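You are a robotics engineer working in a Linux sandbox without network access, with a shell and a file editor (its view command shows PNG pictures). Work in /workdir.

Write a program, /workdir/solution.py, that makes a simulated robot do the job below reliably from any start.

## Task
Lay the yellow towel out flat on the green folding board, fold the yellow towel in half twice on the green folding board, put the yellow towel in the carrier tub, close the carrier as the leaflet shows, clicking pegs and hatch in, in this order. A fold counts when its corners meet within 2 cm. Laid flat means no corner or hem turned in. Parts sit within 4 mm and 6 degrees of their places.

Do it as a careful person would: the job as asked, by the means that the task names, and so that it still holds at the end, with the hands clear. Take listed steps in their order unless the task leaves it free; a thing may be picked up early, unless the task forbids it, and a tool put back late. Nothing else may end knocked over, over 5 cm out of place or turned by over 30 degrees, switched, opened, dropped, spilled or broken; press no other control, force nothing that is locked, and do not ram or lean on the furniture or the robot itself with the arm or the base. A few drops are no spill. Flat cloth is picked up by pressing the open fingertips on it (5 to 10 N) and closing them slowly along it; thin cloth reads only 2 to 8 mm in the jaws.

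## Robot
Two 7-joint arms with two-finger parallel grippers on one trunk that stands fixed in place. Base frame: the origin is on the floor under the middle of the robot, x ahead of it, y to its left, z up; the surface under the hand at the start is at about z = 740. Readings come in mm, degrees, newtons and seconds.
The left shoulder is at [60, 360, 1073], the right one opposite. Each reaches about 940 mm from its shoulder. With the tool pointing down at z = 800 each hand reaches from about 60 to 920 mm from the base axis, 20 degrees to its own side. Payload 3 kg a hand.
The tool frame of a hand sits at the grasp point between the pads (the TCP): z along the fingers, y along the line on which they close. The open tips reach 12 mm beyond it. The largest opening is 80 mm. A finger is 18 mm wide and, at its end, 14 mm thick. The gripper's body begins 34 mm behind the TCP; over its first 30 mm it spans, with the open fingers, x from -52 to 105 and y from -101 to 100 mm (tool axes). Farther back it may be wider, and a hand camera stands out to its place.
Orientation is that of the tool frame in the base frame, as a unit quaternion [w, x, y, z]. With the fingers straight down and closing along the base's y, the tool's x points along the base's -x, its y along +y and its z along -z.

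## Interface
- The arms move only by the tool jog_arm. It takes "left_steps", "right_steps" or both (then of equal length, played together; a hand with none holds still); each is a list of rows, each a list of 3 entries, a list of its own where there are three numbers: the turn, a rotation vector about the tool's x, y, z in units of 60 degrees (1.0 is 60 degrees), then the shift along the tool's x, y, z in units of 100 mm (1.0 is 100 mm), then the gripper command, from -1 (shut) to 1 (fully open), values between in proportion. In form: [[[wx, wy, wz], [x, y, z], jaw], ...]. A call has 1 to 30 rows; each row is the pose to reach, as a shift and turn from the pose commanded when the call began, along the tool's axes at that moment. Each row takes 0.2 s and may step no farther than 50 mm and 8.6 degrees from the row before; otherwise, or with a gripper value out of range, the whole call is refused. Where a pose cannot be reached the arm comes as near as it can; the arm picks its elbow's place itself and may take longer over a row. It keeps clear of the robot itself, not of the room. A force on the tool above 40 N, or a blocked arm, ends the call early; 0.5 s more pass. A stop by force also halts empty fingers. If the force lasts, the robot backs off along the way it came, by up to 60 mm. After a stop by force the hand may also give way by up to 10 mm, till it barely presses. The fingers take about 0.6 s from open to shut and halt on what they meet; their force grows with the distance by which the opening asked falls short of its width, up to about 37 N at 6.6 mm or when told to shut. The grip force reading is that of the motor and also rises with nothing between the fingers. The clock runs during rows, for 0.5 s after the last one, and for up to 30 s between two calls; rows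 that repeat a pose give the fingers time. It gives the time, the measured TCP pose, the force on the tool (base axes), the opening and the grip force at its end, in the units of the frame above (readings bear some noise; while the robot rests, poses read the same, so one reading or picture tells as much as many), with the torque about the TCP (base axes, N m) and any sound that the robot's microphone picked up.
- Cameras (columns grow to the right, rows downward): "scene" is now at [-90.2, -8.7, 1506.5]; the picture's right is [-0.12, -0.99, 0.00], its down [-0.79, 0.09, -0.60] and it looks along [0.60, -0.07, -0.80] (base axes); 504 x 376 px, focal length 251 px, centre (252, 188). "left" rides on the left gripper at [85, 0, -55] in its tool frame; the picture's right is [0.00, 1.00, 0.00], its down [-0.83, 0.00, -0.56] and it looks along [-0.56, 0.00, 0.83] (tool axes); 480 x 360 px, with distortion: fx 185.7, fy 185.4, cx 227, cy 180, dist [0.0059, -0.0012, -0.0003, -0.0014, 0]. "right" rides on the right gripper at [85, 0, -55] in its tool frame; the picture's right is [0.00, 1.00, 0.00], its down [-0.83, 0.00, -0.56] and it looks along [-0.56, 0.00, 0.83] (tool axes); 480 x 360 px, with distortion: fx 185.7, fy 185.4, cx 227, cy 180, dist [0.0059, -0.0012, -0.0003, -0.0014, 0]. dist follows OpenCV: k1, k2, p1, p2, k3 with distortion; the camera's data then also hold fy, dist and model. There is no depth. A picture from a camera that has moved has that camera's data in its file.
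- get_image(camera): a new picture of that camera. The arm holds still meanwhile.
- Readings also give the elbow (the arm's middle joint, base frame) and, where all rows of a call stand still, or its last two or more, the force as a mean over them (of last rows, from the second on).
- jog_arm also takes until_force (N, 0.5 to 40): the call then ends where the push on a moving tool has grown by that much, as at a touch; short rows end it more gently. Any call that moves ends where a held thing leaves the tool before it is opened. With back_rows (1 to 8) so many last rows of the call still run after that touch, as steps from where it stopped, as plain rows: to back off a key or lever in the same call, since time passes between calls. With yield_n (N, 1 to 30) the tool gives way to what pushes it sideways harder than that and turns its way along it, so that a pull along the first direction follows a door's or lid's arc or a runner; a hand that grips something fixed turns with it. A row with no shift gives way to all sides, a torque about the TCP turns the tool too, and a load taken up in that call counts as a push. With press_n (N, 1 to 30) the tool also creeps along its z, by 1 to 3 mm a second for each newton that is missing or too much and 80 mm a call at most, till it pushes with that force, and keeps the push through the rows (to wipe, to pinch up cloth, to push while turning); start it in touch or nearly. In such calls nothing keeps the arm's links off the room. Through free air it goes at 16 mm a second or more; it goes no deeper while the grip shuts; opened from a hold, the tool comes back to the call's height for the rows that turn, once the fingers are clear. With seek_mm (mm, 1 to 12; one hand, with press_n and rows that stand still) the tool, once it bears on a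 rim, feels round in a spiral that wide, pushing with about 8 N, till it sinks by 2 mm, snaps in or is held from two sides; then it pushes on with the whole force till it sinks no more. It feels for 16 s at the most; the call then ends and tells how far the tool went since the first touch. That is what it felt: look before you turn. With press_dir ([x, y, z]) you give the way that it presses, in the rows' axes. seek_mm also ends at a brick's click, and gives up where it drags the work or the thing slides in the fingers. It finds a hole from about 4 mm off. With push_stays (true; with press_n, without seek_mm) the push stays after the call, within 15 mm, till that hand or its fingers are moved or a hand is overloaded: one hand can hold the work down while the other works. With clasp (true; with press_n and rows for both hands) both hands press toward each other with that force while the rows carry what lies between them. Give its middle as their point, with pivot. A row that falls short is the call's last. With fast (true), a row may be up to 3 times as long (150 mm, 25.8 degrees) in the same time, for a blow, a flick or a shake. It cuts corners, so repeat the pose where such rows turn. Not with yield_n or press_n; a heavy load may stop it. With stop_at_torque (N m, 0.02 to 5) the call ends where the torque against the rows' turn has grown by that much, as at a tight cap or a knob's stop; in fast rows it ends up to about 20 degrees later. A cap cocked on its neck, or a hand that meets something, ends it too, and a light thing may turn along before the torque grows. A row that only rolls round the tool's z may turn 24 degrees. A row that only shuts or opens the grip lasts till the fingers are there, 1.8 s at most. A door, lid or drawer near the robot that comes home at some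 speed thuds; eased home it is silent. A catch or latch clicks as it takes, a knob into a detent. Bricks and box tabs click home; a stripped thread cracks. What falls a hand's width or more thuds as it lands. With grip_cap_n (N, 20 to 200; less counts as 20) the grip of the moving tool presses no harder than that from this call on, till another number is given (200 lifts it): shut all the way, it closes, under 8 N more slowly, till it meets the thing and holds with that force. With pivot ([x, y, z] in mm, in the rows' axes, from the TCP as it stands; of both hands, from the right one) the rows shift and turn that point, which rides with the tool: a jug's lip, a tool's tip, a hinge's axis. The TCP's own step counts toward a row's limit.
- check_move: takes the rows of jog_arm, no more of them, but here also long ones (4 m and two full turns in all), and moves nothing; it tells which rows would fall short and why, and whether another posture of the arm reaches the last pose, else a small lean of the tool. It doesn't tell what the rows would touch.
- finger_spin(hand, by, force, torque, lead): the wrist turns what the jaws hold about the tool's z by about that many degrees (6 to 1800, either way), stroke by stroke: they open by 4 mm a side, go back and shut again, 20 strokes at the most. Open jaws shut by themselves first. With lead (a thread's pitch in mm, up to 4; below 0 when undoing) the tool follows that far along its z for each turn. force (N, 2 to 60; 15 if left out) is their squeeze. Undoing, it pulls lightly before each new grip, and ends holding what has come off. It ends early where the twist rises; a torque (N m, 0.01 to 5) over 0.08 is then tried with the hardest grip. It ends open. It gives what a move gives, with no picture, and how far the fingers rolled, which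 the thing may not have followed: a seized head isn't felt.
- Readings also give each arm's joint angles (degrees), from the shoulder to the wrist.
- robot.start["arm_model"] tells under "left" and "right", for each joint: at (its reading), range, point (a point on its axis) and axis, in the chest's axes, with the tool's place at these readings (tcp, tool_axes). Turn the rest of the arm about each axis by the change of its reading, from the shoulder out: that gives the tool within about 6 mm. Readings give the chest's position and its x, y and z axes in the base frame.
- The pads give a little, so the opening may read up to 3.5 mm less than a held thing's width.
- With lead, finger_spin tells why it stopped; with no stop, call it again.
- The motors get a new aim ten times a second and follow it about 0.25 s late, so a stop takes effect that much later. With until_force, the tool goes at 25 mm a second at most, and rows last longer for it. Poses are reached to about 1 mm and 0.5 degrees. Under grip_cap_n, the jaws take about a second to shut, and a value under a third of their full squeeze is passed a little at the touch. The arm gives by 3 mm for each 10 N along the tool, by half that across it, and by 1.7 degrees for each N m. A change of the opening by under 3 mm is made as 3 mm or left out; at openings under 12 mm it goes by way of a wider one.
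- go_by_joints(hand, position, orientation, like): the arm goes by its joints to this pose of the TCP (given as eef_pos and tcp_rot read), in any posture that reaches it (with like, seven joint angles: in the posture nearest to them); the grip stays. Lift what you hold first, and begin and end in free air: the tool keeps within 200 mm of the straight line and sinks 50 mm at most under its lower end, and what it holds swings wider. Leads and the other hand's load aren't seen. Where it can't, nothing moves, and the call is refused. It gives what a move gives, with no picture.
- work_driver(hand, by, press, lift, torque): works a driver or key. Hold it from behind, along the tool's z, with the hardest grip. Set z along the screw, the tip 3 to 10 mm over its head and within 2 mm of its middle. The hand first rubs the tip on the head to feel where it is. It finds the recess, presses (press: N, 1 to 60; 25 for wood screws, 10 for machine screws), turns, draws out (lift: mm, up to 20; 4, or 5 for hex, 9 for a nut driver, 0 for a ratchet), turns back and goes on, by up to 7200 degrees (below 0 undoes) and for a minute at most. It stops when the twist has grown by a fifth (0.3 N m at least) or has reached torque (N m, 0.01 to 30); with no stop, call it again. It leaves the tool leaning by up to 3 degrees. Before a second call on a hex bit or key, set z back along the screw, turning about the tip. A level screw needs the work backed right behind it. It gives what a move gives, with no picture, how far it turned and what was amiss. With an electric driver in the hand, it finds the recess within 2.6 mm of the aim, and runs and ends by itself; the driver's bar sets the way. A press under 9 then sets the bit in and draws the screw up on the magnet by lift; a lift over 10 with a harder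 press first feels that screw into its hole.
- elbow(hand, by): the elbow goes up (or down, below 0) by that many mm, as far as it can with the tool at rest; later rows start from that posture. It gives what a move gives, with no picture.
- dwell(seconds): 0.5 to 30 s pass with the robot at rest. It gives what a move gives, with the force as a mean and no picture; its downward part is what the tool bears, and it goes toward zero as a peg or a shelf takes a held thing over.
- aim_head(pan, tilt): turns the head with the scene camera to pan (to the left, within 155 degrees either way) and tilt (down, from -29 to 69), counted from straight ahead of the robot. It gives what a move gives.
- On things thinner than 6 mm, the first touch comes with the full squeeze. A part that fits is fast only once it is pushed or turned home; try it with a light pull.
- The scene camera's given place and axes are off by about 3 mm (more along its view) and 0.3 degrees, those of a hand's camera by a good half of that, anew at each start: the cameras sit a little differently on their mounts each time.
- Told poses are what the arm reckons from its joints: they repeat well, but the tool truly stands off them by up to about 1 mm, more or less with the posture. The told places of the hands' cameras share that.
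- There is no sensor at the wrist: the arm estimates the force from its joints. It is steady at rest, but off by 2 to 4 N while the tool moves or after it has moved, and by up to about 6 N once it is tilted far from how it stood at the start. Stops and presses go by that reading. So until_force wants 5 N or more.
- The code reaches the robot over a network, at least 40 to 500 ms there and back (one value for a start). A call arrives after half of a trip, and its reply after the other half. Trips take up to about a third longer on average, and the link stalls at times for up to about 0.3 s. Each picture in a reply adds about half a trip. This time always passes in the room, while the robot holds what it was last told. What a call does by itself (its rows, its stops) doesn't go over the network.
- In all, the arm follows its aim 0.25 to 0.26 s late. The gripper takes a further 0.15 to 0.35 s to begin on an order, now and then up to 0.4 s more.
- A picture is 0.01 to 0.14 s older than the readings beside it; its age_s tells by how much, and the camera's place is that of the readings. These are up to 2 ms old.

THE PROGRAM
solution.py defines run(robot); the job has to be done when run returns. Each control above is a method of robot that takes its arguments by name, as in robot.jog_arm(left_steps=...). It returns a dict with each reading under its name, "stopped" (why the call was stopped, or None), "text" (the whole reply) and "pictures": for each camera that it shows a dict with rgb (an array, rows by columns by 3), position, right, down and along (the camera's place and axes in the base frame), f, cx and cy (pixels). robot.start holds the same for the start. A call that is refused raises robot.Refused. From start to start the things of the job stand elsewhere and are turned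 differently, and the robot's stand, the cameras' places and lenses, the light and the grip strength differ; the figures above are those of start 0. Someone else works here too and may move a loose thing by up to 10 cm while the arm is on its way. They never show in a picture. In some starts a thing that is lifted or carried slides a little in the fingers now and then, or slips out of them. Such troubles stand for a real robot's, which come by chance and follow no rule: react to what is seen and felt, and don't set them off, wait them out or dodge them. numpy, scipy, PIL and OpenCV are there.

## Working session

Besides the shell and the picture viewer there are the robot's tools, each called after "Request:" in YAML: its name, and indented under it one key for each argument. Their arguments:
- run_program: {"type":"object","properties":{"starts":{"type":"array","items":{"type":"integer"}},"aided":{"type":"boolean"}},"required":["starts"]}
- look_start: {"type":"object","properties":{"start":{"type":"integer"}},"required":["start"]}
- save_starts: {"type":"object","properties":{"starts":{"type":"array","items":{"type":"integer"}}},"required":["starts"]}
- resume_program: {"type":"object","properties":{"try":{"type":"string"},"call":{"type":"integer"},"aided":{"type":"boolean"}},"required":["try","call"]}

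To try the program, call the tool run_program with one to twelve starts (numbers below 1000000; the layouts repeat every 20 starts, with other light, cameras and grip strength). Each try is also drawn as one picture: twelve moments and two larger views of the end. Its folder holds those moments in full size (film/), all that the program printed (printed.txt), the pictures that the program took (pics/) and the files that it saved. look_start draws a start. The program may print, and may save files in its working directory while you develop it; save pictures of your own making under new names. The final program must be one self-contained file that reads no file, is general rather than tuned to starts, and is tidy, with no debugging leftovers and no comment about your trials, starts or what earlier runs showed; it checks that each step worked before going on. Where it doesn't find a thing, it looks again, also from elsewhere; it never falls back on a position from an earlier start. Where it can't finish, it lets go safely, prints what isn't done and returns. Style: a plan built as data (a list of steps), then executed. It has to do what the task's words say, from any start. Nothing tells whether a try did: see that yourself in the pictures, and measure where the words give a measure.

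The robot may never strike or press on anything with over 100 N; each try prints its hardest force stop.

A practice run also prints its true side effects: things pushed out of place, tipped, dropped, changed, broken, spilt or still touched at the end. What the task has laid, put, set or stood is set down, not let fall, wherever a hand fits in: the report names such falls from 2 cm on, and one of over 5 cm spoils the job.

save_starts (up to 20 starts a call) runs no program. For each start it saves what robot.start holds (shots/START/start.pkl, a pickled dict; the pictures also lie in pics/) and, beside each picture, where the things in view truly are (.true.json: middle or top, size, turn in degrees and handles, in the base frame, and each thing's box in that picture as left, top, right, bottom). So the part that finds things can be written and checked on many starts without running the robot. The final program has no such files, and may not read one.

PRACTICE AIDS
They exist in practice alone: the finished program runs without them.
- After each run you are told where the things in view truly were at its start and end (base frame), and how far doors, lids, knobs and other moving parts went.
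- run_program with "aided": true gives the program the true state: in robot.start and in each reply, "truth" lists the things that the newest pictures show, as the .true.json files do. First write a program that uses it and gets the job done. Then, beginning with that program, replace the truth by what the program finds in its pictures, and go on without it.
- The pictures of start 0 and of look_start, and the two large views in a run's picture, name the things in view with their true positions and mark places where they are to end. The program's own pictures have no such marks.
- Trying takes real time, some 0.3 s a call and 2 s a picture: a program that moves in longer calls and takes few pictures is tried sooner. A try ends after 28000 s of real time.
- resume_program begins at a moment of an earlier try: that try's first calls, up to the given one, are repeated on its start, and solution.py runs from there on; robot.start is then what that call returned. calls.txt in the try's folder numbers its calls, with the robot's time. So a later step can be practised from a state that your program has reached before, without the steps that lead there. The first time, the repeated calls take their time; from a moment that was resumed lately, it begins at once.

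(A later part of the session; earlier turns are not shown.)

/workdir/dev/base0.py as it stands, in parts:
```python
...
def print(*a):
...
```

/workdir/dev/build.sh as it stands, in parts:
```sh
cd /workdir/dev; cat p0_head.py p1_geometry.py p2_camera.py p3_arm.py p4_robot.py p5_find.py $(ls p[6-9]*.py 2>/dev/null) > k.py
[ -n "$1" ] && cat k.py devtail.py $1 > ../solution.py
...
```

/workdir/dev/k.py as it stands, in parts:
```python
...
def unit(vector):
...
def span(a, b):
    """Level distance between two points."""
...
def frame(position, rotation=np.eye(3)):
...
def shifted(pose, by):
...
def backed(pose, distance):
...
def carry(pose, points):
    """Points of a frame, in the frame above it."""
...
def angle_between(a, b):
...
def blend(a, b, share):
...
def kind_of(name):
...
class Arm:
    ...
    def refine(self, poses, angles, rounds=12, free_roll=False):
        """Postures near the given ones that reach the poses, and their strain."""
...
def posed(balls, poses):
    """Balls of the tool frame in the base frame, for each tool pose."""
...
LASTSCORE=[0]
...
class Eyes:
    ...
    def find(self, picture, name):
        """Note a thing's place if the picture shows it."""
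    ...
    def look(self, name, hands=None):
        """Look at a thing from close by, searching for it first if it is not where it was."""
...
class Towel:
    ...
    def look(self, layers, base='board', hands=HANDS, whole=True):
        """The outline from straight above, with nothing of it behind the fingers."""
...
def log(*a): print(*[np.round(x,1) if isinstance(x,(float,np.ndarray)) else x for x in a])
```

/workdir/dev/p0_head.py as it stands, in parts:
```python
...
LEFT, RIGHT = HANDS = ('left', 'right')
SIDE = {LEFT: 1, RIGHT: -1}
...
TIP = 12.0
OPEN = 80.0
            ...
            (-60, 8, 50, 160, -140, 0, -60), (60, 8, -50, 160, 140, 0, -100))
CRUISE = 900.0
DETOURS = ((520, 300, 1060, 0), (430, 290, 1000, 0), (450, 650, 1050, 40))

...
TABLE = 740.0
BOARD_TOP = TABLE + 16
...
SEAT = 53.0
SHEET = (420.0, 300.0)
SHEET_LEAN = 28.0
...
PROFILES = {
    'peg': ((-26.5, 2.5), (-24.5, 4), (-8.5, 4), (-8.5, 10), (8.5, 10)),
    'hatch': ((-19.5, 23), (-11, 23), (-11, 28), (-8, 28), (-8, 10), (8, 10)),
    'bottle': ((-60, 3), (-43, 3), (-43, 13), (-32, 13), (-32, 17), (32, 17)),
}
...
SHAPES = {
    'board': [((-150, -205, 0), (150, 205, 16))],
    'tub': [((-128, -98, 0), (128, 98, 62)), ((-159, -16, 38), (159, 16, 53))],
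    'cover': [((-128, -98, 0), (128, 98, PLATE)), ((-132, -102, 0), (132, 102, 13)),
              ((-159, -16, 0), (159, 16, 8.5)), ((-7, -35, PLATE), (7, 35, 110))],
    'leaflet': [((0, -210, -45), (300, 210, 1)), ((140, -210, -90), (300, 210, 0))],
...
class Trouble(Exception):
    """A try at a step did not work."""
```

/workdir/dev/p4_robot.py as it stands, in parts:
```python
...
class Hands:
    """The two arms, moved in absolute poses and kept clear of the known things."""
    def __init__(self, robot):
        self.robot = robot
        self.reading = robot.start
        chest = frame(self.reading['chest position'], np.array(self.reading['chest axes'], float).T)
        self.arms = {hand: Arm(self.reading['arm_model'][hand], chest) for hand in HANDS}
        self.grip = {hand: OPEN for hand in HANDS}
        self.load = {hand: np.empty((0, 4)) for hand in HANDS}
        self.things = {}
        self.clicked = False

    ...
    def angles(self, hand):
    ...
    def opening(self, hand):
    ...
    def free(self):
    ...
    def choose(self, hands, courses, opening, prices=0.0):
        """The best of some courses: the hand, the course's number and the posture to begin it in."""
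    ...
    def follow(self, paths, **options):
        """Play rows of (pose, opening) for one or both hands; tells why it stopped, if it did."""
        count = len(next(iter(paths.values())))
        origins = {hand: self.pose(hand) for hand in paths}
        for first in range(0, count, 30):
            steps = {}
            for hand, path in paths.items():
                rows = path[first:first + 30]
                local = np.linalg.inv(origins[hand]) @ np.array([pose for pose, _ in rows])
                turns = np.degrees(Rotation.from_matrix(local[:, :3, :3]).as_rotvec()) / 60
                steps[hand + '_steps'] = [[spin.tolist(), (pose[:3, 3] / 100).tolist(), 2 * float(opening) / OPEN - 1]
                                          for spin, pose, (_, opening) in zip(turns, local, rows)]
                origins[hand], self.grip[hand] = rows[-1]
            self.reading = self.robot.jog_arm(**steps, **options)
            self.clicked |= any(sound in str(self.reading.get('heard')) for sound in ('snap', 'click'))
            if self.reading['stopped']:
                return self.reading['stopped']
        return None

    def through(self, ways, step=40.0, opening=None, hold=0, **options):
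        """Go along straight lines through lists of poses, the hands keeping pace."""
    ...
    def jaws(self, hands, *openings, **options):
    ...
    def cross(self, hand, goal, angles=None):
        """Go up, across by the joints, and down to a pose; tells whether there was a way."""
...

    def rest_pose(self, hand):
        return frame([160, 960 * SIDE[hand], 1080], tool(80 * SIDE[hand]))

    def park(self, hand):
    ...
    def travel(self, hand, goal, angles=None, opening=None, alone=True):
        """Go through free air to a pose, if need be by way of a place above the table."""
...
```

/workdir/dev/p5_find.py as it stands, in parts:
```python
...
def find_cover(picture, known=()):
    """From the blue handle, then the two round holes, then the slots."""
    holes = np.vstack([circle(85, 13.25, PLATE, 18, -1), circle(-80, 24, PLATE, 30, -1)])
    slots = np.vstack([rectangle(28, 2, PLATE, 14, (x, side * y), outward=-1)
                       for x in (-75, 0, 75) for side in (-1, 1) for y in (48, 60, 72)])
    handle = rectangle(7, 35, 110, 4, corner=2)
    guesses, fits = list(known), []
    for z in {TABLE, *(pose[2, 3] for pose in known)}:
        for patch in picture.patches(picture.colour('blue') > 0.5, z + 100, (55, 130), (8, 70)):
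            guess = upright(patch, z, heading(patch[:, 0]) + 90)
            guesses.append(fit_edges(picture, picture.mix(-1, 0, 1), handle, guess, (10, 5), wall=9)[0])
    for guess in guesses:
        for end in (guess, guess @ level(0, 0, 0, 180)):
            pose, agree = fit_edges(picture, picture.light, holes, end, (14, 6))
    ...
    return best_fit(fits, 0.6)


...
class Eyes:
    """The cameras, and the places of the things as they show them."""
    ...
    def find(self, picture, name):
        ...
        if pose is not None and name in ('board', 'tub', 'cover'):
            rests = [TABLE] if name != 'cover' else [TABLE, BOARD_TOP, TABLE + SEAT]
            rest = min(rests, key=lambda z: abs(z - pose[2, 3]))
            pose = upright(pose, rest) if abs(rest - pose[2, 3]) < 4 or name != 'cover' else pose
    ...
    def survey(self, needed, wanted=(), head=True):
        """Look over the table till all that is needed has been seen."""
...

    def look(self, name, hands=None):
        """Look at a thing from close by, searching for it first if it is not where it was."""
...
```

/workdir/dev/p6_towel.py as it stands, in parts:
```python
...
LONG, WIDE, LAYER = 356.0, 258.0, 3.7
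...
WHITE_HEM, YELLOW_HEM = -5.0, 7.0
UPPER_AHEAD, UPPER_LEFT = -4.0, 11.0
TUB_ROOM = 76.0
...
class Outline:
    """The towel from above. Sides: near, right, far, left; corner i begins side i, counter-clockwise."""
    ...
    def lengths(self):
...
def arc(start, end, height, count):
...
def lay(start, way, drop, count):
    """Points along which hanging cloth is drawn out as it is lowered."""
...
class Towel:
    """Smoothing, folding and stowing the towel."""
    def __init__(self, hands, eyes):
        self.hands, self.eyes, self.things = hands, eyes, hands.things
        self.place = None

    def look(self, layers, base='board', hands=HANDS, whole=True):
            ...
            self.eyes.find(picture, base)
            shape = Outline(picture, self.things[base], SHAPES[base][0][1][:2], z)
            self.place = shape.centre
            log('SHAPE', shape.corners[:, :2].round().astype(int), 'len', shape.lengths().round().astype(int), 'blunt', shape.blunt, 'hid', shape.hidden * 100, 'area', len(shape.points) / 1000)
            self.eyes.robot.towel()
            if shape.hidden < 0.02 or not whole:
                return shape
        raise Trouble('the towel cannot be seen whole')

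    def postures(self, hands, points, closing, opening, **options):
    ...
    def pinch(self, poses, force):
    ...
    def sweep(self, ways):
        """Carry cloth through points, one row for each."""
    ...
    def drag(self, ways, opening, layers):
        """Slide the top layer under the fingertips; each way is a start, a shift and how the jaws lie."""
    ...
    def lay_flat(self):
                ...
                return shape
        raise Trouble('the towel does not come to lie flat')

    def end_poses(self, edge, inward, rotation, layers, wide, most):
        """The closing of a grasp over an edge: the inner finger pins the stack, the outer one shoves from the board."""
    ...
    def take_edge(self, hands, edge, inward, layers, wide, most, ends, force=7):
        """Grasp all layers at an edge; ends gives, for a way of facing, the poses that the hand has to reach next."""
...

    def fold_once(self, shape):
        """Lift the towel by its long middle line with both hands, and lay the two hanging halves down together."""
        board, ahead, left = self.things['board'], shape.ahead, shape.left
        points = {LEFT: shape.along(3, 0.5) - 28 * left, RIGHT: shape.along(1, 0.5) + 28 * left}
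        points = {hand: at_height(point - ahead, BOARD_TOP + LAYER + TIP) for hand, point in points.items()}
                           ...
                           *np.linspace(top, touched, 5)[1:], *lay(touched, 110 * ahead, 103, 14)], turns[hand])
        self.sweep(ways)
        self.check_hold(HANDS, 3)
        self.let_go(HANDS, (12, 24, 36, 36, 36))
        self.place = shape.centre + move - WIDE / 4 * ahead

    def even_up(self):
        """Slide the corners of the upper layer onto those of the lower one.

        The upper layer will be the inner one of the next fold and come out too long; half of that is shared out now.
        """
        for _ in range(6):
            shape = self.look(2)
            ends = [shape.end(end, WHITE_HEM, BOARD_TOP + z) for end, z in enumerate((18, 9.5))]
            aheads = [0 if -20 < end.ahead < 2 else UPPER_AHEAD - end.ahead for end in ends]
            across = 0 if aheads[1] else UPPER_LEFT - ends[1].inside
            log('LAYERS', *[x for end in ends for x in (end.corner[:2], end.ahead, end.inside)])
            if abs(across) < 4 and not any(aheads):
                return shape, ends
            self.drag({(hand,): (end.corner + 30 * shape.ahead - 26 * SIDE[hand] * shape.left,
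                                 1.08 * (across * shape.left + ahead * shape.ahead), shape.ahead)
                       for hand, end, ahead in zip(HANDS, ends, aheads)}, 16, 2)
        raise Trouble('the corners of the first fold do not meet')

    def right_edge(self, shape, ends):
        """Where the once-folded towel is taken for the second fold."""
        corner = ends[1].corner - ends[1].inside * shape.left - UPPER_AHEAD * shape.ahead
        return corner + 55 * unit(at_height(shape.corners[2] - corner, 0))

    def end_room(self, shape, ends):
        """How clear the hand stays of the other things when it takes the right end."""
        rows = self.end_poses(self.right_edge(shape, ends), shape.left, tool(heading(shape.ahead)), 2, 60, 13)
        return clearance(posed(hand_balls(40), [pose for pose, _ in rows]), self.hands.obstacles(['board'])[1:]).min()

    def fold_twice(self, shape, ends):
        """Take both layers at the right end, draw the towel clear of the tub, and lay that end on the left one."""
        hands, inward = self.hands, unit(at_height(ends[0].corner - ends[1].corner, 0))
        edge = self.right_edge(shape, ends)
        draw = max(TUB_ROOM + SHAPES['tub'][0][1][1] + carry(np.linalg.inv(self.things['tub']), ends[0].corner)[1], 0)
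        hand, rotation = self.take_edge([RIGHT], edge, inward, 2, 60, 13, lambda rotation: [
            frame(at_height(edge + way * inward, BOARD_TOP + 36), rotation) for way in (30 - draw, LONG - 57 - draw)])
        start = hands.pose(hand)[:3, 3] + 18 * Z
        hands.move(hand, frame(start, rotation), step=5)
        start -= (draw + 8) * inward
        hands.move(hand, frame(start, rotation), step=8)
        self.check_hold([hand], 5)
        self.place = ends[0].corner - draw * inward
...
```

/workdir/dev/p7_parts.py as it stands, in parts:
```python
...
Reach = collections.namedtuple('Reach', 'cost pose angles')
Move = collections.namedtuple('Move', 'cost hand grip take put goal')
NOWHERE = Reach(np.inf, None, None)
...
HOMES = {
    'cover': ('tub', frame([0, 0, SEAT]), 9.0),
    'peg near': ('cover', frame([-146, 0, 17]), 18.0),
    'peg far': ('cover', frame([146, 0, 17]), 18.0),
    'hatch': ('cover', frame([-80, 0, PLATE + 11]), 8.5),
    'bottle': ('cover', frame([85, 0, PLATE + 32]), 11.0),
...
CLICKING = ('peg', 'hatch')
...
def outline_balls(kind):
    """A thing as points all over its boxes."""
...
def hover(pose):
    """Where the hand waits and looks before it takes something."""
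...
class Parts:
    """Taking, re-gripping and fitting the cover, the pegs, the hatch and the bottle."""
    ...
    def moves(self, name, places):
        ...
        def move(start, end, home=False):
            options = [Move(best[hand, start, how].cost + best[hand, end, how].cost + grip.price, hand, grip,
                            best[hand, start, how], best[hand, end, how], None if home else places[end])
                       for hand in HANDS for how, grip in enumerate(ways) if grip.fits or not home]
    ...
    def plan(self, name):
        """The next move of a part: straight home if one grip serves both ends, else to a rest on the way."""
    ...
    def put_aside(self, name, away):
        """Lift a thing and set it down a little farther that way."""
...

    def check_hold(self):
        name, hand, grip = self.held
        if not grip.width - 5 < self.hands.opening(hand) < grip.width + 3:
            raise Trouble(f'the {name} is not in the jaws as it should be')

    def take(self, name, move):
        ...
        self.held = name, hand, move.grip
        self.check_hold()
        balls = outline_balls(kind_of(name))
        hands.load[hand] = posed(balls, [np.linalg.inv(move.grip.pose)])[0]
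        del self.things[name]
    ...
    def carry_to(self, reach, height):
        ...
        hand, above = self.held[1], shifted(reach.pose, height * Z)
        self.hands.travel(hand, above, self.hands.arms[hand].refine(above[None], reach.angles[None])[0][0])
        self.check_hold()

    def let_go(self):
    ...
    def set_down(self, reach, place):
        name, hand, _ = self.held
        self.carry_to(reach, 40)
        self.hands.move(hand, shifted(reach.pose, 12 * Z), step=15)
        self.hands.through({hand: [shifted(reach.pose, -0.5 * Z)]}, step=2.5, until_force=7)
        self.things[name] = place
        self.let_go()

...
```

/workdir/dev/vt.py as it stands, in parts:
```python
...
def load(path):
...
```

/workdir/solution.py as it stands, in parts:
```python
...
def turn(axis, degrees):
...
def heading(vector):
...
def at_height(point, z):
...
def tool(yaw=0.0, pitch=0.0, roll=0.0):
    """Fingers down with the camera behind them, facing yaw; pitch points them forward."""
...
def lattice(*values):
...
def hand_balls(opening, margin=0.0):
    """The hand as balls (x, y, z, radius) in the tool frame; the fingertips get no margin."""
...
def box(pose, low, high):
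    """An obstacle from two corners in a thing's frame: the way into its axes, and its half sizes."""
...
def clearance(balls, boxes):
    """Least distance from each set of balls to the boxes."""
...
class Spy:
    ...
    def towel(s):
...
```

```bash
cd /workdir/dev; python3 - <<'E'
s=open('p7_parts.py').read()
a=s.index("    def check_hold(self):")
s=s[:a]+'''    def holds(self):
        _, move = self.held
        return move.grip.width - 5 < self.hands.opening(move.hand) < move.grip.width + 3

    def check_hold(self):
        if not self.holds():
            raise Trouble(f'the {self.held[0]} is not in the jaws as it should be')

    def take(self, name, move):
        """Look at a part once more from above it, then grip and lift it."""
        hands, hand, before = self.hands, move.hand, self.things[name]
        hands.travel(hand, hover(move.take.pose), move.take.angles, OPEN)
        picture = self.eyes.take(hand)
        if not self.eyes.find(picture, name):
            raise Trouble(f'the {name} is no longer where it was')
        goal = self.things[name] @ np.linalg.inv(before) @ move.take.pose
        sight = unit(before[:3, 3] - picture.position)
        if sight[2] > -0.4:
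            across = unit(np.cross(sight, Z))
            goal = shifted(move.take.pose, across * (across @ (self.things[name] - before)[:3, 3]))
        log('CORR', name, goal[:3, 3] - move.take.pose[:3, 3], angle_between(goal, move.take.pose), LASTSCORE[0] * 100)
        if span(goal[:3, 3], move.take.pose[:3, 3]) > 14 or angle_between(goal, move.take.pose) > 14:
            raise Trouble(f'the {name} has moved')
        hands.move(hand, hover(goal), hold=2, opening=move.grip.opening)
        hands.move(hand, blend(hover(goal), goal, 0.6), step=15, until_force=12)
        hands.move(hand, goal, step=5, until_force=10)
        hands.jaws([hand], 0)
        self.held = name, move._replace(take=move.take._replace(pose=goal), origin=self.things[name])
        self.check_hold()
        hands.load[hand] = posed(outline_balls(kind_of(name)), [np.linalg.inv(move.grip.pose)])[0]
        del self.things[name]
        hands.move(hand, shifted(goal, 12 * Z), shifted(goal, 45 * Z), step=8)
        self.check_hold()

    def carry_to(self, reach, height):
        """Bring what is held to that height above a tool pose."""
        hand, above = self.held[1].hand, shifted(reach.pose, height * Z)
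        self.hands.travel(hand, above, self.hands.arms[hand].refine(above[None], reach.angles[None])[0][0])
        self.check_hold()

    def let_go(self):
        hands, (_, move) = self.hands, self.held
        pose = hands.pose(move.hand)
        hands.jaws([move.hand], min(hands.opening(move.hand) + 5, OPEN), move.grip.opening)
        self.held, hands.load[move.hand] = None, NO_LOAD
        hands.through({move.hand: [blend(pose, hover(pose), 0.4), hover(pose)]}, step=12)

    def set_down(self, reach, place):
        name, move = self.held
        self.carry_to(reach, 40)
        self.hands.through({move.hand: [shifted(reach.pose, -0.5 * Z)]}, step=3, until_force=7)
        self.things[name] = place
        self.let_go()

    def put_back(self):
        """Set what is still held down where it was taken; if the grip failed or lost it, just open."""
        if self.held:
            move = self.held[1]
            if len(self.hands.load[move.hand]) and self.hands.opening(move.hand) > 3:
                self.hands.through({move.hand: [shifted(self.hands.pose(move.hand), 40 * Z)]}, step=8)
                self.set_down(move.take, move.origin, check=False)
            else:
                self.let_go()

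    def push(self, hand, goal, force, rows=8, **options):
        """Press straight down; tells how far the hand then still is above a pose."""
        down = (-Z @ self.hands.pose(hand)[:3, :3]).tolist()
        self.hands.jaws([hand], *[0] * rows, press_n=force, press_dir=down, **options)
        log('PUSH', force, options, (self.hands.pose(hand) - goal)[:3, 3])
        return (self.hands.pose(hand) - goal)[2, 3]

    def sink(self, reach):
        """Lower what is held into its place, feeling for the way if it lands on the rim; tells if it is surely home."""
        hands, (name, move) = self.hands, self.held
        depth, clicks = HOMES[name][2], kind_of(name) in CLICKING
        self.carry_to(reach, depth + 22 + 17 * (name == 'bottle'))
        self.eyes.take(move.hand)
        hands.clicked = False
        hands.through({move.hand: [shifted(reach.pose, -7 * Z)]}, step=2, until_force=7)
        lack = (hands.pose(move.hand) - reach.pose)[2, 3]
        log('LACK', (hands.pose(move.hand) - reach.pose)[:3, 3], hands.force(move.hand), np.array(hands.reading[move.hand + '_wrist_torque']) * 100)
        if depth - 3.5 < lack < depth + 25:
            lack = self.push(move.hand, reach.pose, 12, 2, seek_mm=7)
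        if not -5.5 < lack < depth - 3.5 and not hands.clicked:
            raise Trouble(f'the {name} does not go in')
        for force in (10, 14, 18):
            if clicks and not hands.clicked:
                lack = self.push(move.hand, reach.pose, force)
        self.things[name] = self.home(name)
        self.let_go()
        return not clicks or hands.clicked and lack < 2

    def press_home(self, name, hand):
        """Push on a part's top with the shut fingertips till it has clicked and sits deep enough."""
        hands, rotation = self.hands, self.hands.pose(hand)[:3, :3]
        pose = backed(frame(carry(self.home(name), PROFILES[kind_of(name)][-1][0] * Z), rotation), TIP)
        pose = shifted(pose, 9 * abs(rotation[2, 0]) * Z)
        hands.move(hand, shifted(pose, 30 * Z), opening=0, hold=4)
        hands.through({hand: [shifted(pose, -2 * Z)]}, step=3, until_force=7)
        for force in (14, 22, 30):
            lack = self.push(hand, pose, force)
            if hands.clicked and lack < 1.5:
                break
        hands.through({hand: [shifted(pose, 45 * Z)]}, step=12)
        if lack > (3.5 if hands.clicked else 1.0):
            raise Trouble(f'the {name} does not click in')

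    def check_place(self, name):
        """See that a part lies in its place in the thing that takes it."""
        base = HOMES[name][0]
        pose = self.eyes.look(name)
        for again in (False, True):
            if again:
                self.eyes.look(base)
            home = self.home(name)
            log('CHECK', name, (pose - home)[:3, 3], LASTSCORE[0] * 100, self.hands.clicked)
            turned = angle_between(pose, home) if name == 'cover' else np.degrees(np.arccos(pose[2, 2]))
            if np.linalg.norm((pose - home)[:3, 3]) < 4 and turned < 6:
                return
        raise Trouble(f'the {name} is not in its place')

    def fit(self, name):
        """Bring a part to its place, by way of rests where it has to be gripped anew."""
        for _ in range(4):
            self.eyes.look(name)
            move = self.plan(name)
            if move.goal is None:
                self.eyes.look(HOMES[name][0], [move.hand])
                move = self.plan(name)
            self.take(name, move)
            if move.goal is None:
                if not self.sink(move.put):
                    self.press_home(name, move.hand)
                return self.check_place(name)
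            self.set_down(move.put, move.goal)
        raise Trouble(f'the {name} never came to lie so that it could be fitted')
'''
s=s.replace("'cost hand grip take put goal')","'cost hand grip take put origin goal')")
s=s.replace("best[hand, start, how], best[hand, end, how], None if home else places[end])","best[hand, start, how], best[hand, end, how], places[start], None if home else places[end])")
s=s.replace('''self.hands.travel(hand, above, self.hands.arms[hand].refine(above[None], reach.angles[None])[0][0])
        self.check_hold()
''','''self.hands.travel(hand, above, self.hands.arms[hand].refine(above[None], reach.angles[None])[0][0])
''')
s=s.replace('''        self.carry_to(reach, 40)
        self.hands.through({move.hand: [shifted(reach.pose, -0.5 * Z)]}, step=3, until_force=7)
        self.things[name] = place
''','''        self.carry_to(reach, 40)
        if self.hands.opening(move.hand) > 3:
            self.hands.through({move.hand: [shifted(reach.pose, -0.5 * Z)]}, step=3, until_force=7)
            self.things[name] = place
''')
s=s.replace(", move.origin, check=False)",", move.origin)")
s=s.replace("        self.eyes.take(move.hand)\n        hands.clicked = False","        self.check_hold()\n        self.eyes.take(move.hand)\n        hands.clicked = False")
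s=s.replace('''    def holds(self):
        _, move = self.held
        return move.grip.width - 5 < self.hands.opening(move.hand) < move.grip.width + 3

    def check_hold(self):
        if not self.holds():
            raise Trouble(f'the {self.held[0]} is not in the jaws as it should be')
''','''    def check_hold(self):
        name, move = self.held
        if not move.grip.width - 5 < self.hands.opening(move.hand) < move.grip.width + 3:
            raise Trouble(f'the {name} is not in the jaws as it should be')
''')
open('p7_parts.py','w').write(s)

s=open('p4_robot.py').read()
s=s.replace("{hand: np.empty((0, 4)) for hand in HANDS}","dict.fromkeys(HANDS, NO_LOAD)").replace("np.empty((0, 4))","NO_LOAD").replace("{hand: OPEN for hand in HANDS}","dict.fromkeys(HANDS, OPEN)")
open('p4_robot.py','w').write(s)
s=open('p0_head.py').read()
s=s.replace("CRUISE = 900.0\n","NO_LOAD = np.empty((0, 4))\nCRUISE = 900.0\n")
open('p0_head.py','w').write(s)
E
grep -n "check_hold\|held" p7_parts.py | head -40
```

```text
66:        self.held = None
149:    def check_hold(self):
150:        name, move = self.held
173:        self.held = name, move._replace(take=move.take._replace(pose=goal), origin=self.things[name])
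174:        self.check_hold()
178:        self.check_hold()
181:        """Bring what is held to that height above a tool pose."""
182:        hand, above = self.held[1].hand, shifted(reach.pose, height * Z)
186:        hands, (_, move) = self.hands, self.held
189:        self.held, hands.load[move.hand] = None, NO_LOAD
193:        name, move = self.held
201:        """Set what is still held down where it was taken; if the grip failed or lost it, just open."""
202:        if self.held:
203:            move = self.held[1]
218:        """Lower what is held into its place, feeling for the way if it lands on the rim; tells if it is surely home."""
219:        hands, (name, move) = self.hands, self.held
222:        self.check_hold()
```

```bash
cd /workdir/dev; python3 - <<'E'
s=open('p7_parts.py').read()
a=s.index("    def press_home(self")
s=s[:a]+'''    def press_home(self, name):
        """Push on a part's top with the shut fingertips; tells how far it then stands proud."""
        hands, (hand, reach) = self.hands, self.fitted[name]
        pose = backed(frame(carry(self.home(name), PROFILES[kind_of(name)][-1][0] * Z), reach.pose[:3, :3]), TIP)
        pose = shifted(pose, 9 * abs(pose[2, 0]) * Z)
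        if span(hands.pose(hand)[:3, 3], pose[:3, 3]) > 30:
            hands.travel(hand, hover(reach.pose), reach.angles)
        hands.move(hand, shifted(pose, 30 * Z), opening=0, hold=4)
        hands.through({hand: [shifted(pose, -2 * Z)]}, step=3, until_force=7)
        for force in (14, 22, 30):
            lack = self.push(hand, pose, force)
            if lack < 1.5 and (force > 20 or 'snap' in hands.heard):
                break
        hands.through({hand: [shifted(pose, 45 * Z)]}, step=12)
        return lack

    def check_place(self, name):
        """See that a part lies where it belongs; if it seems not to, the thing that takes it may have shifted."""
        pose = self.eyes.look(name)
        for again in (False, True):
            if again:
                self.eyes.look(HOMES[name][0])
            home = self.home(name)
            log('CHECK', name, (pose - home)[:3, 3], LASTSCORE[0] * 100, self.hands.heard)
            turned = angle_between(pose, home) if name == 'cover' else np.degrees(np.arccos(pose[2, 2].clip(-1, 1)))
            if np.linalg.norm((pose - home)[:3, 3]) < 4 and turned < 6:
                return
        raise Trouble(f'the {name} is not in its place')

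    def insert(self, name):
        """Bring a part into its place, by way of rests where it has to be gripped anew; tells if it is surely home."""
        for _ in range(4):
            self.eyes.look(name)
            move = self.plan(name)
            if move.goal is None:
                self.eyes.look(HOMES[name][0], [move.hand])
                move = self.plan(name)
            self.take(name, move)
            if move.goal is None:
                return self.sink(move.put)
            self.set_down(move.put, move.goal)
        raise Trouble(f'the {name} never came to lie so that it could be fitted')

    def place(self, name):
        self.insert(name)
        self.check_place(name)

    def click_in(self, name):
        """A part that has clicked is never pulled out again, only pressed; so are the others if one came loose."""
        if name in self.fitted or not self.insert(name):
            lack = self.press_home(name)
            if lack > (3.5 if 'snap' in self.hands.heard else 1.2):
                if 'snap' not in self.hands.heard:
                    del self.fitted[name]
                raise Trouble(f'the {name} does not click in')
        if 'pop' in self.hands.heard:
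            for other in self.fitted:
                if kind_of(other) in CLICKING and self.press_home(other) > 3.5:
                    raise Trouble(f'the {other} has come loose')
'''
s=s.replace("        self.held = None\n\n    def home","        self.held = None\n        self.fitted = {}\n\n    def home")
s=s.replace("hands.clicked = False","hands.heard = ''").replace("if not -5.5 < lack < depth - 3.5 and not hands.clicked:","if not -5.5 < lack < depth - 3.5 and 'snap' not in hands.heard:")
s=s.replace("if clicks and not hands.clicked:","if clicks and not ('snap' in hands.heard and lack < 2):")
s=s.replace('''        self.things[name] = self.home(name)
        self.let_go()
        return not clicks or hands.clicked and lack < 2''','''        self.things[name], self.fitted[name] = self.home(name), (move.hand, reach)
        self.let_go()
        return 'snap' in hands.heard and lack < 2''')
open('p7_parts.py','w').write(s)
s=open('p4_robot.py').read()
s=s.replace("self.clicked = False","self.heard = ''").replace("self.clicked |= any(sound in str(self.reading.get('heard')) for sound in ('snap', 'click'))","self.heard += str(self.reading.get('heard') or '')")
open('p4_robot.py','w').write(s)

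s=open('p5_find.py').read()
s=s.replace("for z in {TABLE, *(pose[2, 3] for pose in known)}:","for z in {TABLE, known[0][2, 3]} if known else COVER_LEVELS:")
s=s.replace("rests = [TABLE] if name != 'cover' else [TABLE, BOARD_TOP, TABLE + SEAT]\n            rest = min(rests, key","rest = min(COVER_LEVELS if name == 'cover' else [TABLE], key")
s=s.replace('''    def look(self, name, hands=None):''','''    def take_stock(self):
        self.survey(['board', 'tub', 'cover'], ['leaflet', 'peg-block', 'bottle-block', *list(HOMES)[1:]])

    def shift_of(self, name):
        """How a large thing has been moved since it was looked at, as far as the head can tell."""
        before = self.things[name]
        if not self.find(self.take('scene'), name) or span(self.things[name][:3, 3], before[:3, 3]) < 20:
            self.things[name] = before
        return self.things[name] @ np.linalg.inv(before)

    def look(self, name, hands=None):''')
open('p5_find.py','w').write(s)
s=open('p0_head.py').read()
s=s.replace("SHEET = (","COVER_LEVELS = (TABLE, BOARD_TOP, TABLE + SEAT)\nSHEET = (")
open('p0_head.py','w').write(s)

s=open('p6_towel.py').read()
s=s.replace("UPPER_AHEAD, UPPER_LEFT = -4.0, 11.0","OVERHANG, UPPER_LEFT = (8.0, 4.0), 13.0")
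s=s.replace("        self.place = None\n","        self.place = self.shape = self.ends = self.aim = None\n",1)
s=s.replace('''            shape = Outline(picture, self.things[base], SHAPES[base][0][1][:2], z)
            self.place = shape.centre
''','''            shape = self.shape = Outline(picture, self.things[base], SHAPES[base][0][1][:2], z)
            self.place = shape.centre
''')
s=s.replace('''            else:
                return shape
        raise Trouble('the towel does not come''','''            else:
                return
        raise Trouble('the towel does not come''')
s=s.replace('''    def fold_once(self, shape):''','''    def fold_once(self):''').replace("        board, ahead, left = self.things['board'], shape.ahead, shape.left\n","        shape = self.shape\n        board, ahead, left = self.things['board'], shape.ahead, shape.left\n")
s=s.replace('''        self.sweep(ways)
        self.check_hold(HANDS, 3)
''','''        self.sweep(ways)
''')
a=s.index("    def even_up(self):")
s=s[:a]+'''    def even_up(self):
        """Slide the corners of the upper layer onto those of the lower one.

        Freshly laid, the upper layer hangs over a little and hides the lower one. It will also be the inner one of
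        the next fold and come out too long, and half of that is shared out now.
        """
        for count in range(6):
            shape = self.look(2)
            ends = self.ends = [shape.end(end, WHITE_HEM, BOARD_TOP + z) for end, z in enumerate((18, 9.5))]
            log('LAYERS', *[x for end in ends for x in (end.corner[:2], end.ahead, end.inside)])
            if shape.lengths()[[1, 3]].max() > 0.75 * WIDE:
                raise Trouble('the towel has not been folded')
            aheads = [overhang * (count == 0) if -20 < end.ahead < -4 else 0 if abs(end.ahead) < 6 else -end.ahead
                      for end, overhang in zip(ends, OVERHANG)]
            across = 0 if abs(aheads[1]) > 6 else UPPER_LEFT - ends[1].inside
            if abs(across) < 5 and not any(aheads):
                return
            self.drag({(hand,): (end.corner + 30 * shape.ahead - 26 * SIDE[hand] * shape.left,
                                 1.08 * (across * shape.left + ahead * shape.ahead), shape.ahead)
                       for hand, end, ahead in zip(HANDS, ends, aheads)}, 16, 2)
        raise Trouble('the corners of the first fold do not meet')

    def right_edge(self):
        """Where the once-folded towel is taken for the second fold."""
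        corner = self.ends[1].corner - self.ends[1].inside * self.shape.left
        return corner + 56 * unit(at_height(self.shape.corners[2] - corner, 0))

    def in_the_way(self):
        """The things that the hand would meet when it takes the right end."""
        rows = self.end_poses(self.right_edge(), self.shape.left, tool(heading(self.shape.ahead)), 2, 60, 13)
        balls = posed(hand_balls(40), [pose for pose, _ in rows])
        return [name for name, pose in self.things.items() if name != 'board'
                and clearance(balls, [box(pose, *corners) for corners in SHAPES[kind_of(name)]]).min() < 8]

    def fold_twice(self):
        """Take both layers at the right end, draw the towel clear of the tub, and lay that end on the left one."""
        hands, (left, right), edge = self.hands, self.ends, self.right_edge()
        inward = unit(at_height(left.corner - right.corner, 0))
        draw = max(TUB_ROOM + SHAPES['tub'][0][1][1] + carry(np.linalg.inv(self.things['tub']), left.corner)[1], 0)
        hand, rotation = self.take_edge([RIGHT], edge, inward, 2, 60, 13, lambda rotation: [
            frame(at_height(edge + way * inward, BOARD_TOP + 36), rotation) for way in (30 - draw, LONG - 57 - draw)])
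        start = hands.pose(hand)[:3, 3] + 18 * Z
        hands.move(hand, frame(start, rotation), step=5)
        self.check_hold([hand], 5)
        start -= (draw + 8) * inward
        hands.move(hand, frame(start, rotation), step=8)
        self.check_hold([hand], 5)
        self.place = left.corner - draw * inward
        shape = self.look(2, hands=[LEFT], whole=False)
        left = shape.end(0, WHITE_HEM, BOARD_TOP + 18)
        hands.park(LEFT)
        self.aim = left.corner - max(left.ahead / 2, -2) * shape.ahead - 4 * inward
        log('AIM', draw, left.corner[:2], left.ahead, self.aim[:2])
        goal = at_height(self.aim + 54 * np.cross(inward, Z) - 54 * inward, BOARD_TOP + 36)
        self.sweep({hand: (arc(start, goal, 108, 24), rotation)})
        self.let_go([hand], (20, 35, 45, 45, 45))
        self.place = self.aim + WIDE / 4 * shape.ahead - LONG / 4 * inward

    def match_corners(self):
        """See that the top corner lies on the others, and slide it there if it does not."""
        for _ in range(4):
            shape = self.look(4)
            if np.abs(shape.lengths() - np.tile([LONG, WIDE], 2) / 2).max() > 45:
                raise Trouble('the towel has not been folded twice')
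            top = shape.end(0, YELLOW_HEM, BOARD_TOP + 22)
            miss = at_height(self.aim - top.corner, 0)
            log('TOP', *top, 'miss', miss)
            if np.linalg.norm(miss) < 8:
                return
            self.drag({HANDS: (top.corner + 40 * shape.ahead - 36 * shape.left, 1.08 * miss, shape.ahead)}, 16, 4)
        raise Trouble('the corners of the second fold do not meet')

    def stow(self):
        """Take all four layers across their corners, and draw the hanging towel out on the floor of the tub."""
        hands, tub = self.hands, self.eyes.look('tub')
        shape = self.look(4)
        along = unit(shape.corners[1] - shape.corners[0])
        inward = unit(along + np.cross(Z, along))
        point = at_height(shape.corners[0] + 28 * inward, BOARD_TOP + TIP)
        held = unit(at_height(point - shape.centre, 0))
        hang = ((point - shape.corners) @ held).max()
        courses, choices = [], lattice((0, 180), (0, -10, 10, -20, 20), (-90, 90))
        for facing, lean, spin in choices:
            rotation = tool(heading(inward) + facing, lean)
            quarter = turn(Z, heading(tub[:, 0]) + spin - heading(np.cross(Z, along)))
            take = frame(point + TIP * rotation[:, 2] * [-1, -1, 0] + 9 * abs(rotation[2, 0]) * Z, rotation)
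            end = at_height(tub[:3, 3] + quarter @ (take[:3, 3] - shape.centre), TABLE + 37)
            top = at_height(end - (hang - 10) * quarter @ held, TABLE + TIP + 12 + hang)
            courses.append([shifted(take, 50 * Z), shifted(take, 5 * Z), frame(top + 50 * Z, quarter @ rotation),
                            frame(end + 50 * Z, quarter @ rotation)])
        hand, number, angles = hands.choose(HANDS, courses, OPEN, np.abs(choices[:, 1]) / 10)
        above, take, top, end = (shifted(pose, -lift * Z) for pose, lift in zip(courses[number], (0, 5, 50, 50)))
        hands.travel(hand, above, angles, OPEN)
        self.pinch({hand: take}, 5)
        log('STOW', held, hang, top[:3, 3], end[:3, 3], hand, take[:3, 2] * 100)
        self.check_hold([hand], 6)
        start = hands.pose(hand)
        hands.move(hand, *(shifted(start, -share * hang * held + up * (hang + 70) * Z)
                           for share, up in ((0.05, 0.15), (0.3, 0.45), (0.55, 0.75), (0.7, 1))), step=15)
        self.check_hold([hand], 1.5)
        hands.move(hand, shifted(top, 60 * Z), step=20, hold=3, within=15)
        change = self.eyes.shift_of('tub')
        self.eyes.robot.towel(); log('SHIFT', change[:2, 3])
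        top, end = change @ top, change @ end
        hands.move(hand, shifted(top, 60 * Z), top, step=12, within=15)
        rotation, top, end = top[:3, :3], top[:3, 3], end[:3, 3]
        touched = top + 0.25 * at_height(end - top, 0) - 0.2 * hang * Z
        self.sweep({hand: ([*np.linspace(top, touched, 6)[1:],
                            *lay(touched, at_height(end - touched, 0), (touched - end)[2], 14)], rotation)})
        self.let_go([hand], (25, 35, 45, 55, 60, 60))
        self.place = self.things['tub'][:3, 3]

    def check_stowed(self):
        shape = self.look(4, 'tub')
        inside = np.abs(carry(np.linalg.inv(self.things['tub']), shape.points)[:, :2]) < SHAPES['tub'][0][1][:2]
        if inside.all(1).mean() < 0.97:
            raise Trouble('the towel does not lie in the tub')

    def release(self):
        """Lower what cloth a hand still holds, and open it."""
        hands = self.hands
        shut = [hand for hand in hands.free() if hands.grip[hand] < 10]
        holding = [hand for hand in shut if hands.opening(hand) > 1.2]
        if holding:
            hands.through({hand: [shifted(hands.pose(hand), min(BOARD_TOP + 36 - hands.pose(hand)[2, 3], 0) * Z)]
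                           for hand in holding}, step=6, until_force=8)
        if shut:
            self.let_go(shut, (15, 30, 40, 40))
'''
open('p6_towel.py','w').write(s)
open('p8_plan.py','w').write('''

# ---------------------------------------------------------------- the job

# back: how many steps earlier the work is taken up again after trouble.
Step = collections.namedtuple('Step', 'words worker action arguments back', defaults=((), 0))

PLAN = [
    Step('find the things', 'eyes', 'take_stock'),
    Step('lay the towel out flat on the board', 'towel', 'lay_flat'),
    Step('fold the towel in half', 'towel', 'fold_once', back=1),
    Step('bring the corners of the first fold together', 'towel', 'even_up', back=2),
    Step('make room for the second fold', 'job', 'make_room'),
    Step('fold the towel in half again', 'towel', 'fold_twice', back=2),
    Step('bring the corners of the second fold together', 'towel', 'match_corners'),
    Step('put the towel in the tub', 'towel', 'stow'),
    Step('see that the towel lies in the tub', 'towel', 'check_stowed', back=1),
    Step('set the cover on the tub', 'parts', 'place', ('cover',)),
    Step('click the near peg in', 'parts', 'click_in', ('peg near',)),
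    Step('click the far peg in', 'parts', 'click_in', ('peg far',)),
    Step('click the hatch in', 'parts', 'click_in', ('hatch',)),
    Step('stand the bottle in the cover', 'parts', 'place', ('bottle',)),
    Step('take the hands away', 'job', 'retire'),
]
TRIES = 4


class Job:
    """Works through a plan, trying a step again after trouble."""

    def __init__(self, robot):
        self.hands = Hands(robot)
        self.eyes = Eyes(robot, self.hands)
        self.towel, self.parts, self.job = Towel(self.hands, self.eyes), Parts(self.hands, self.eyes), self
        self.setbacks = (Trouble, robot.Refused, ValueError, IndexError, KeyError, cv2.error)

    def make_room(self):
        for _ in range(3):
            self.eyes.look('cover')
            movable = [name for name in self.towel.in_the_way() if name in HOMES]
            if not movable:
                return
            self.eyes.look(movable[0])
            self.parts.put_aside(movable[0], -self.towel.shape.left)

    def retire(self):
        for hand in HANDS:
            self.hands.park(hand)

    def attempt(self, action, *arguments):
        """Run an action; tells what went wrong, if anything did."""
        try:
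            action(*arguments)
        except self.setbacks as setback:
            log('TROUBLE', repr(setback), '' if isinstance(setback, Trouble) else traceback.format_exc()[-600:])
            return str(setback) or repr(setback)
        return None

    def recover(self):
        """Set down what is held, and leave the hands open and off the things."""
        for action in (self.parts.put_back, self.towel.release, self.hands.lift_off):
            self.attempt(action)

    def execute(self, plan):
        """Gives the steps that are not done."""
        failures, number = collections.Counter(), 0
        while number < len(plan):
            step = plan[number]
            log('==', step.words, self.hands.robot.n)
            trouble = self.attempt(getattr(getattr(self, step.worker), step.action), *step.arguments)
            if trouble is None:
                number += 1
                continue
            print(f'Could not {step.words}: {trouble}.')
            self.recover()
            failures[number] += 1
            if failures[number] == TRIES:
                self.attempt(self.retire)
                break
            number -= step.back
        return plan[number:]


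def run(robot):
    left = Job(robot).execute(PLAN)
    print('Not done: ' + '; '.join(step.words for step in left) + '.' if left else 'The job is done.')
''')
s=open('p4_robot.py').read()
s=s.replace('''    def rest_pose(self''','''    def lift_off(self):
        """Raise the hands that are down among the things."""
        for hand in HANDS:
            if self.pose(hand)[2, 3] < CRUISE:
                self.through({hand: [shifted(self.pose(hand), 30 * Z)]}, step=10)

    def rest_pose(self''')
open('p4_robot.py','w').write(s)
E
cat > d6.py <<'E'
NAMES = {'cover': 'carrier cover', 'tub': 'carrier tub', 'peg': 'cover peg', 'hatch': 'feeding hatch', 'bottle': 'drinking bottle'}
def run(robot):
    robot = Spy(robot); job = Job(robot)
    left = job.execute(PLAN)
    if left and len(left) > 6:
        log('NOT DONE', left[0].words); left = job.execute(PLAN[-6:])
    log('END', robot.n, robot.last['time'], [s.words for s in left])
    print(len(left), 'steps left')
E
sh build.sh d6.py; python3 -c "
import sys; sys.path.insert(0,'/workdir'); import solution"; python3 -m pyflakes ../solution.py 2>&1 | head; time python3 t10.py 2>&1 | tail -22
```

```text
python3.13: No module named pyflakes
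0 L R:0.5/0.2 | L>0.3/0.8 L:1.6/3.1 | L>1.1/0.0e L:0.9/0.0 | R:0.0/0.0 | R>0.1/0.1 L:0.1/0.1 | 14s
1 L R:0.0/0.0 | L>0.0/0.0 R:1.0/0.1 | R>0.6/0.0 L:1.3/0.0 | R:0.0/0.0 | R>0.0/0.0 L:0.1/0.1 | 12s
2 - L:0.0/0.0 | L>0.2/0.0e L:0.9/0.7 | L>0.6/0.0 L:0.9/0.0 | R>0.0/0.0 L:0.0/0.0 | L:0.5/0.9 | 12s
3 L R:0.0/0.0 | L>0.2/0.0 R:1.0/0.1 | L>0.0/0.0e L:0.9/0.0 | R:0.0/0.0 | R:0.0/0.0 | 12s
4 L R:0.2/0.0 | L>0.1/0.0e R:1.0/0.1 | L>0.0/0.0 L:0.9/0.0 | R:0.0/0.0 | R>0.1/0.0 L:0.1/0.1 | 13s
5 L R>0.0/0.0 L:0.0/0.0 | L>0.2/0.0e L:0.9/0.7 | L>1.7/0.0 L:0.9/0.0 | R>0.0/0.0 L:0.0/0.0 | L>0.2/0.0n L:0.0/0.2 | 15s
6 L R:0.0/0.0 | L>0.7/0.0 R:1.0/0.1 | R>0.0/0.0 L:0.9/0.0 | R:0.0/0.0 | L>0.2/0.0 L:0.1/0.2 | 14s
7 L R>0.0/0.0 L:0.0/0.0 | L>0.3/0.0e L:0.9/0.9 | L>0.3/0.0 L:0.9/0.0 | L:0.0/0.3 | L:0.2/0.9 | 12s
8 L L:0.1/0.2 | L>0.0/0.0 L:1.6/2.8 | L>0.0/0.0 L:0.9/0.0 | R:0.1/0.2 | L:0.0/0.0 | 11s
9 L R:0.1/0.1 | L>0.0/0.0 L:1.7/2.7 | L>0.0/0.0 L:0.9/0.0 | R:0.0/0.0 | L:0.4/0.2 | 12s
10 L R:0.0/0.0 | R>0.0/0.0 R:1.0/0.4 | L>0.0/0.0 L:0.9/0.0 | R:0.0/0.0 | R>0.0/0.0 L:0.1/0.1 | 14s
11 L R:0.1/0.0 | R>0.0/0.0e R:1.8/1.4 | L>0.0/0.0e L:0.9/0.0 | R:0.0/0.0 | R>0.0/0.0 L:0.1/0.1 | 15s
12 L L:0.1/0.1 | L>0.0/0.0e L:0.9/0.8 | L>0.7/0.0e L:0.9/0.0 | R:0.0/0.0 | L>0.2/0.0 L:0.0/0.2 | 15s
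13 L L:0.7/0.3 | L>0.0/0.0e L:1.6/3.1 | L>0.1/0.0 L:0.9/0.0 | R:0.0/0.0 | R:0.2/0.3 | 13s
14 L L:0.0/0.0 | L>0.2/0.0 L:0.9/0.9 | L>0.0/0.0 L:0.9/0.0 | R:0.0/0.4 | L:1.1/0.2 | 10s
15 L R:0.2/0.1 | L>0.1/0.0e R:1.1/0.4 | L>0.9/0.1 L:0.9/0.0 | R:0.0/0.0 | R>1.1/0.0r8 L:0.1/0.1 | 13s
16 L R:0.0/0.0 | L>0.4/0.0e R:1.0/0.1 | R>0.5/0.0e L:0.9/0.0 | R:0.0/0.0 | R>0.0/0.0n L:0.1/0.1 | 16s
17 L L:0.1/0.5 | L>0.0/0.0 L:1.6/3.1 | L>0.0/0.0 L:0.9/0.0 | R:0.0/0.0 | R:0.0/0.3 | 10s
18 L L:0.0/0.1 | L>0.3/0.0e L:1.6/2.4 | L>0.8/0.0e L:0.9/0.0 | R:0.0/0.0 | L:0.4/0.2 | 12s
19 L R:0.0/0.0 | L>0.1/0.0e R:1.0/0.1 | R>0.1/0.0 L:1.3/0.0 | R:0.0/0.0 | R:0.1/0.4 | 11s
real	4m21.887s
user	6m37.965s
sys	0m4.468s
```

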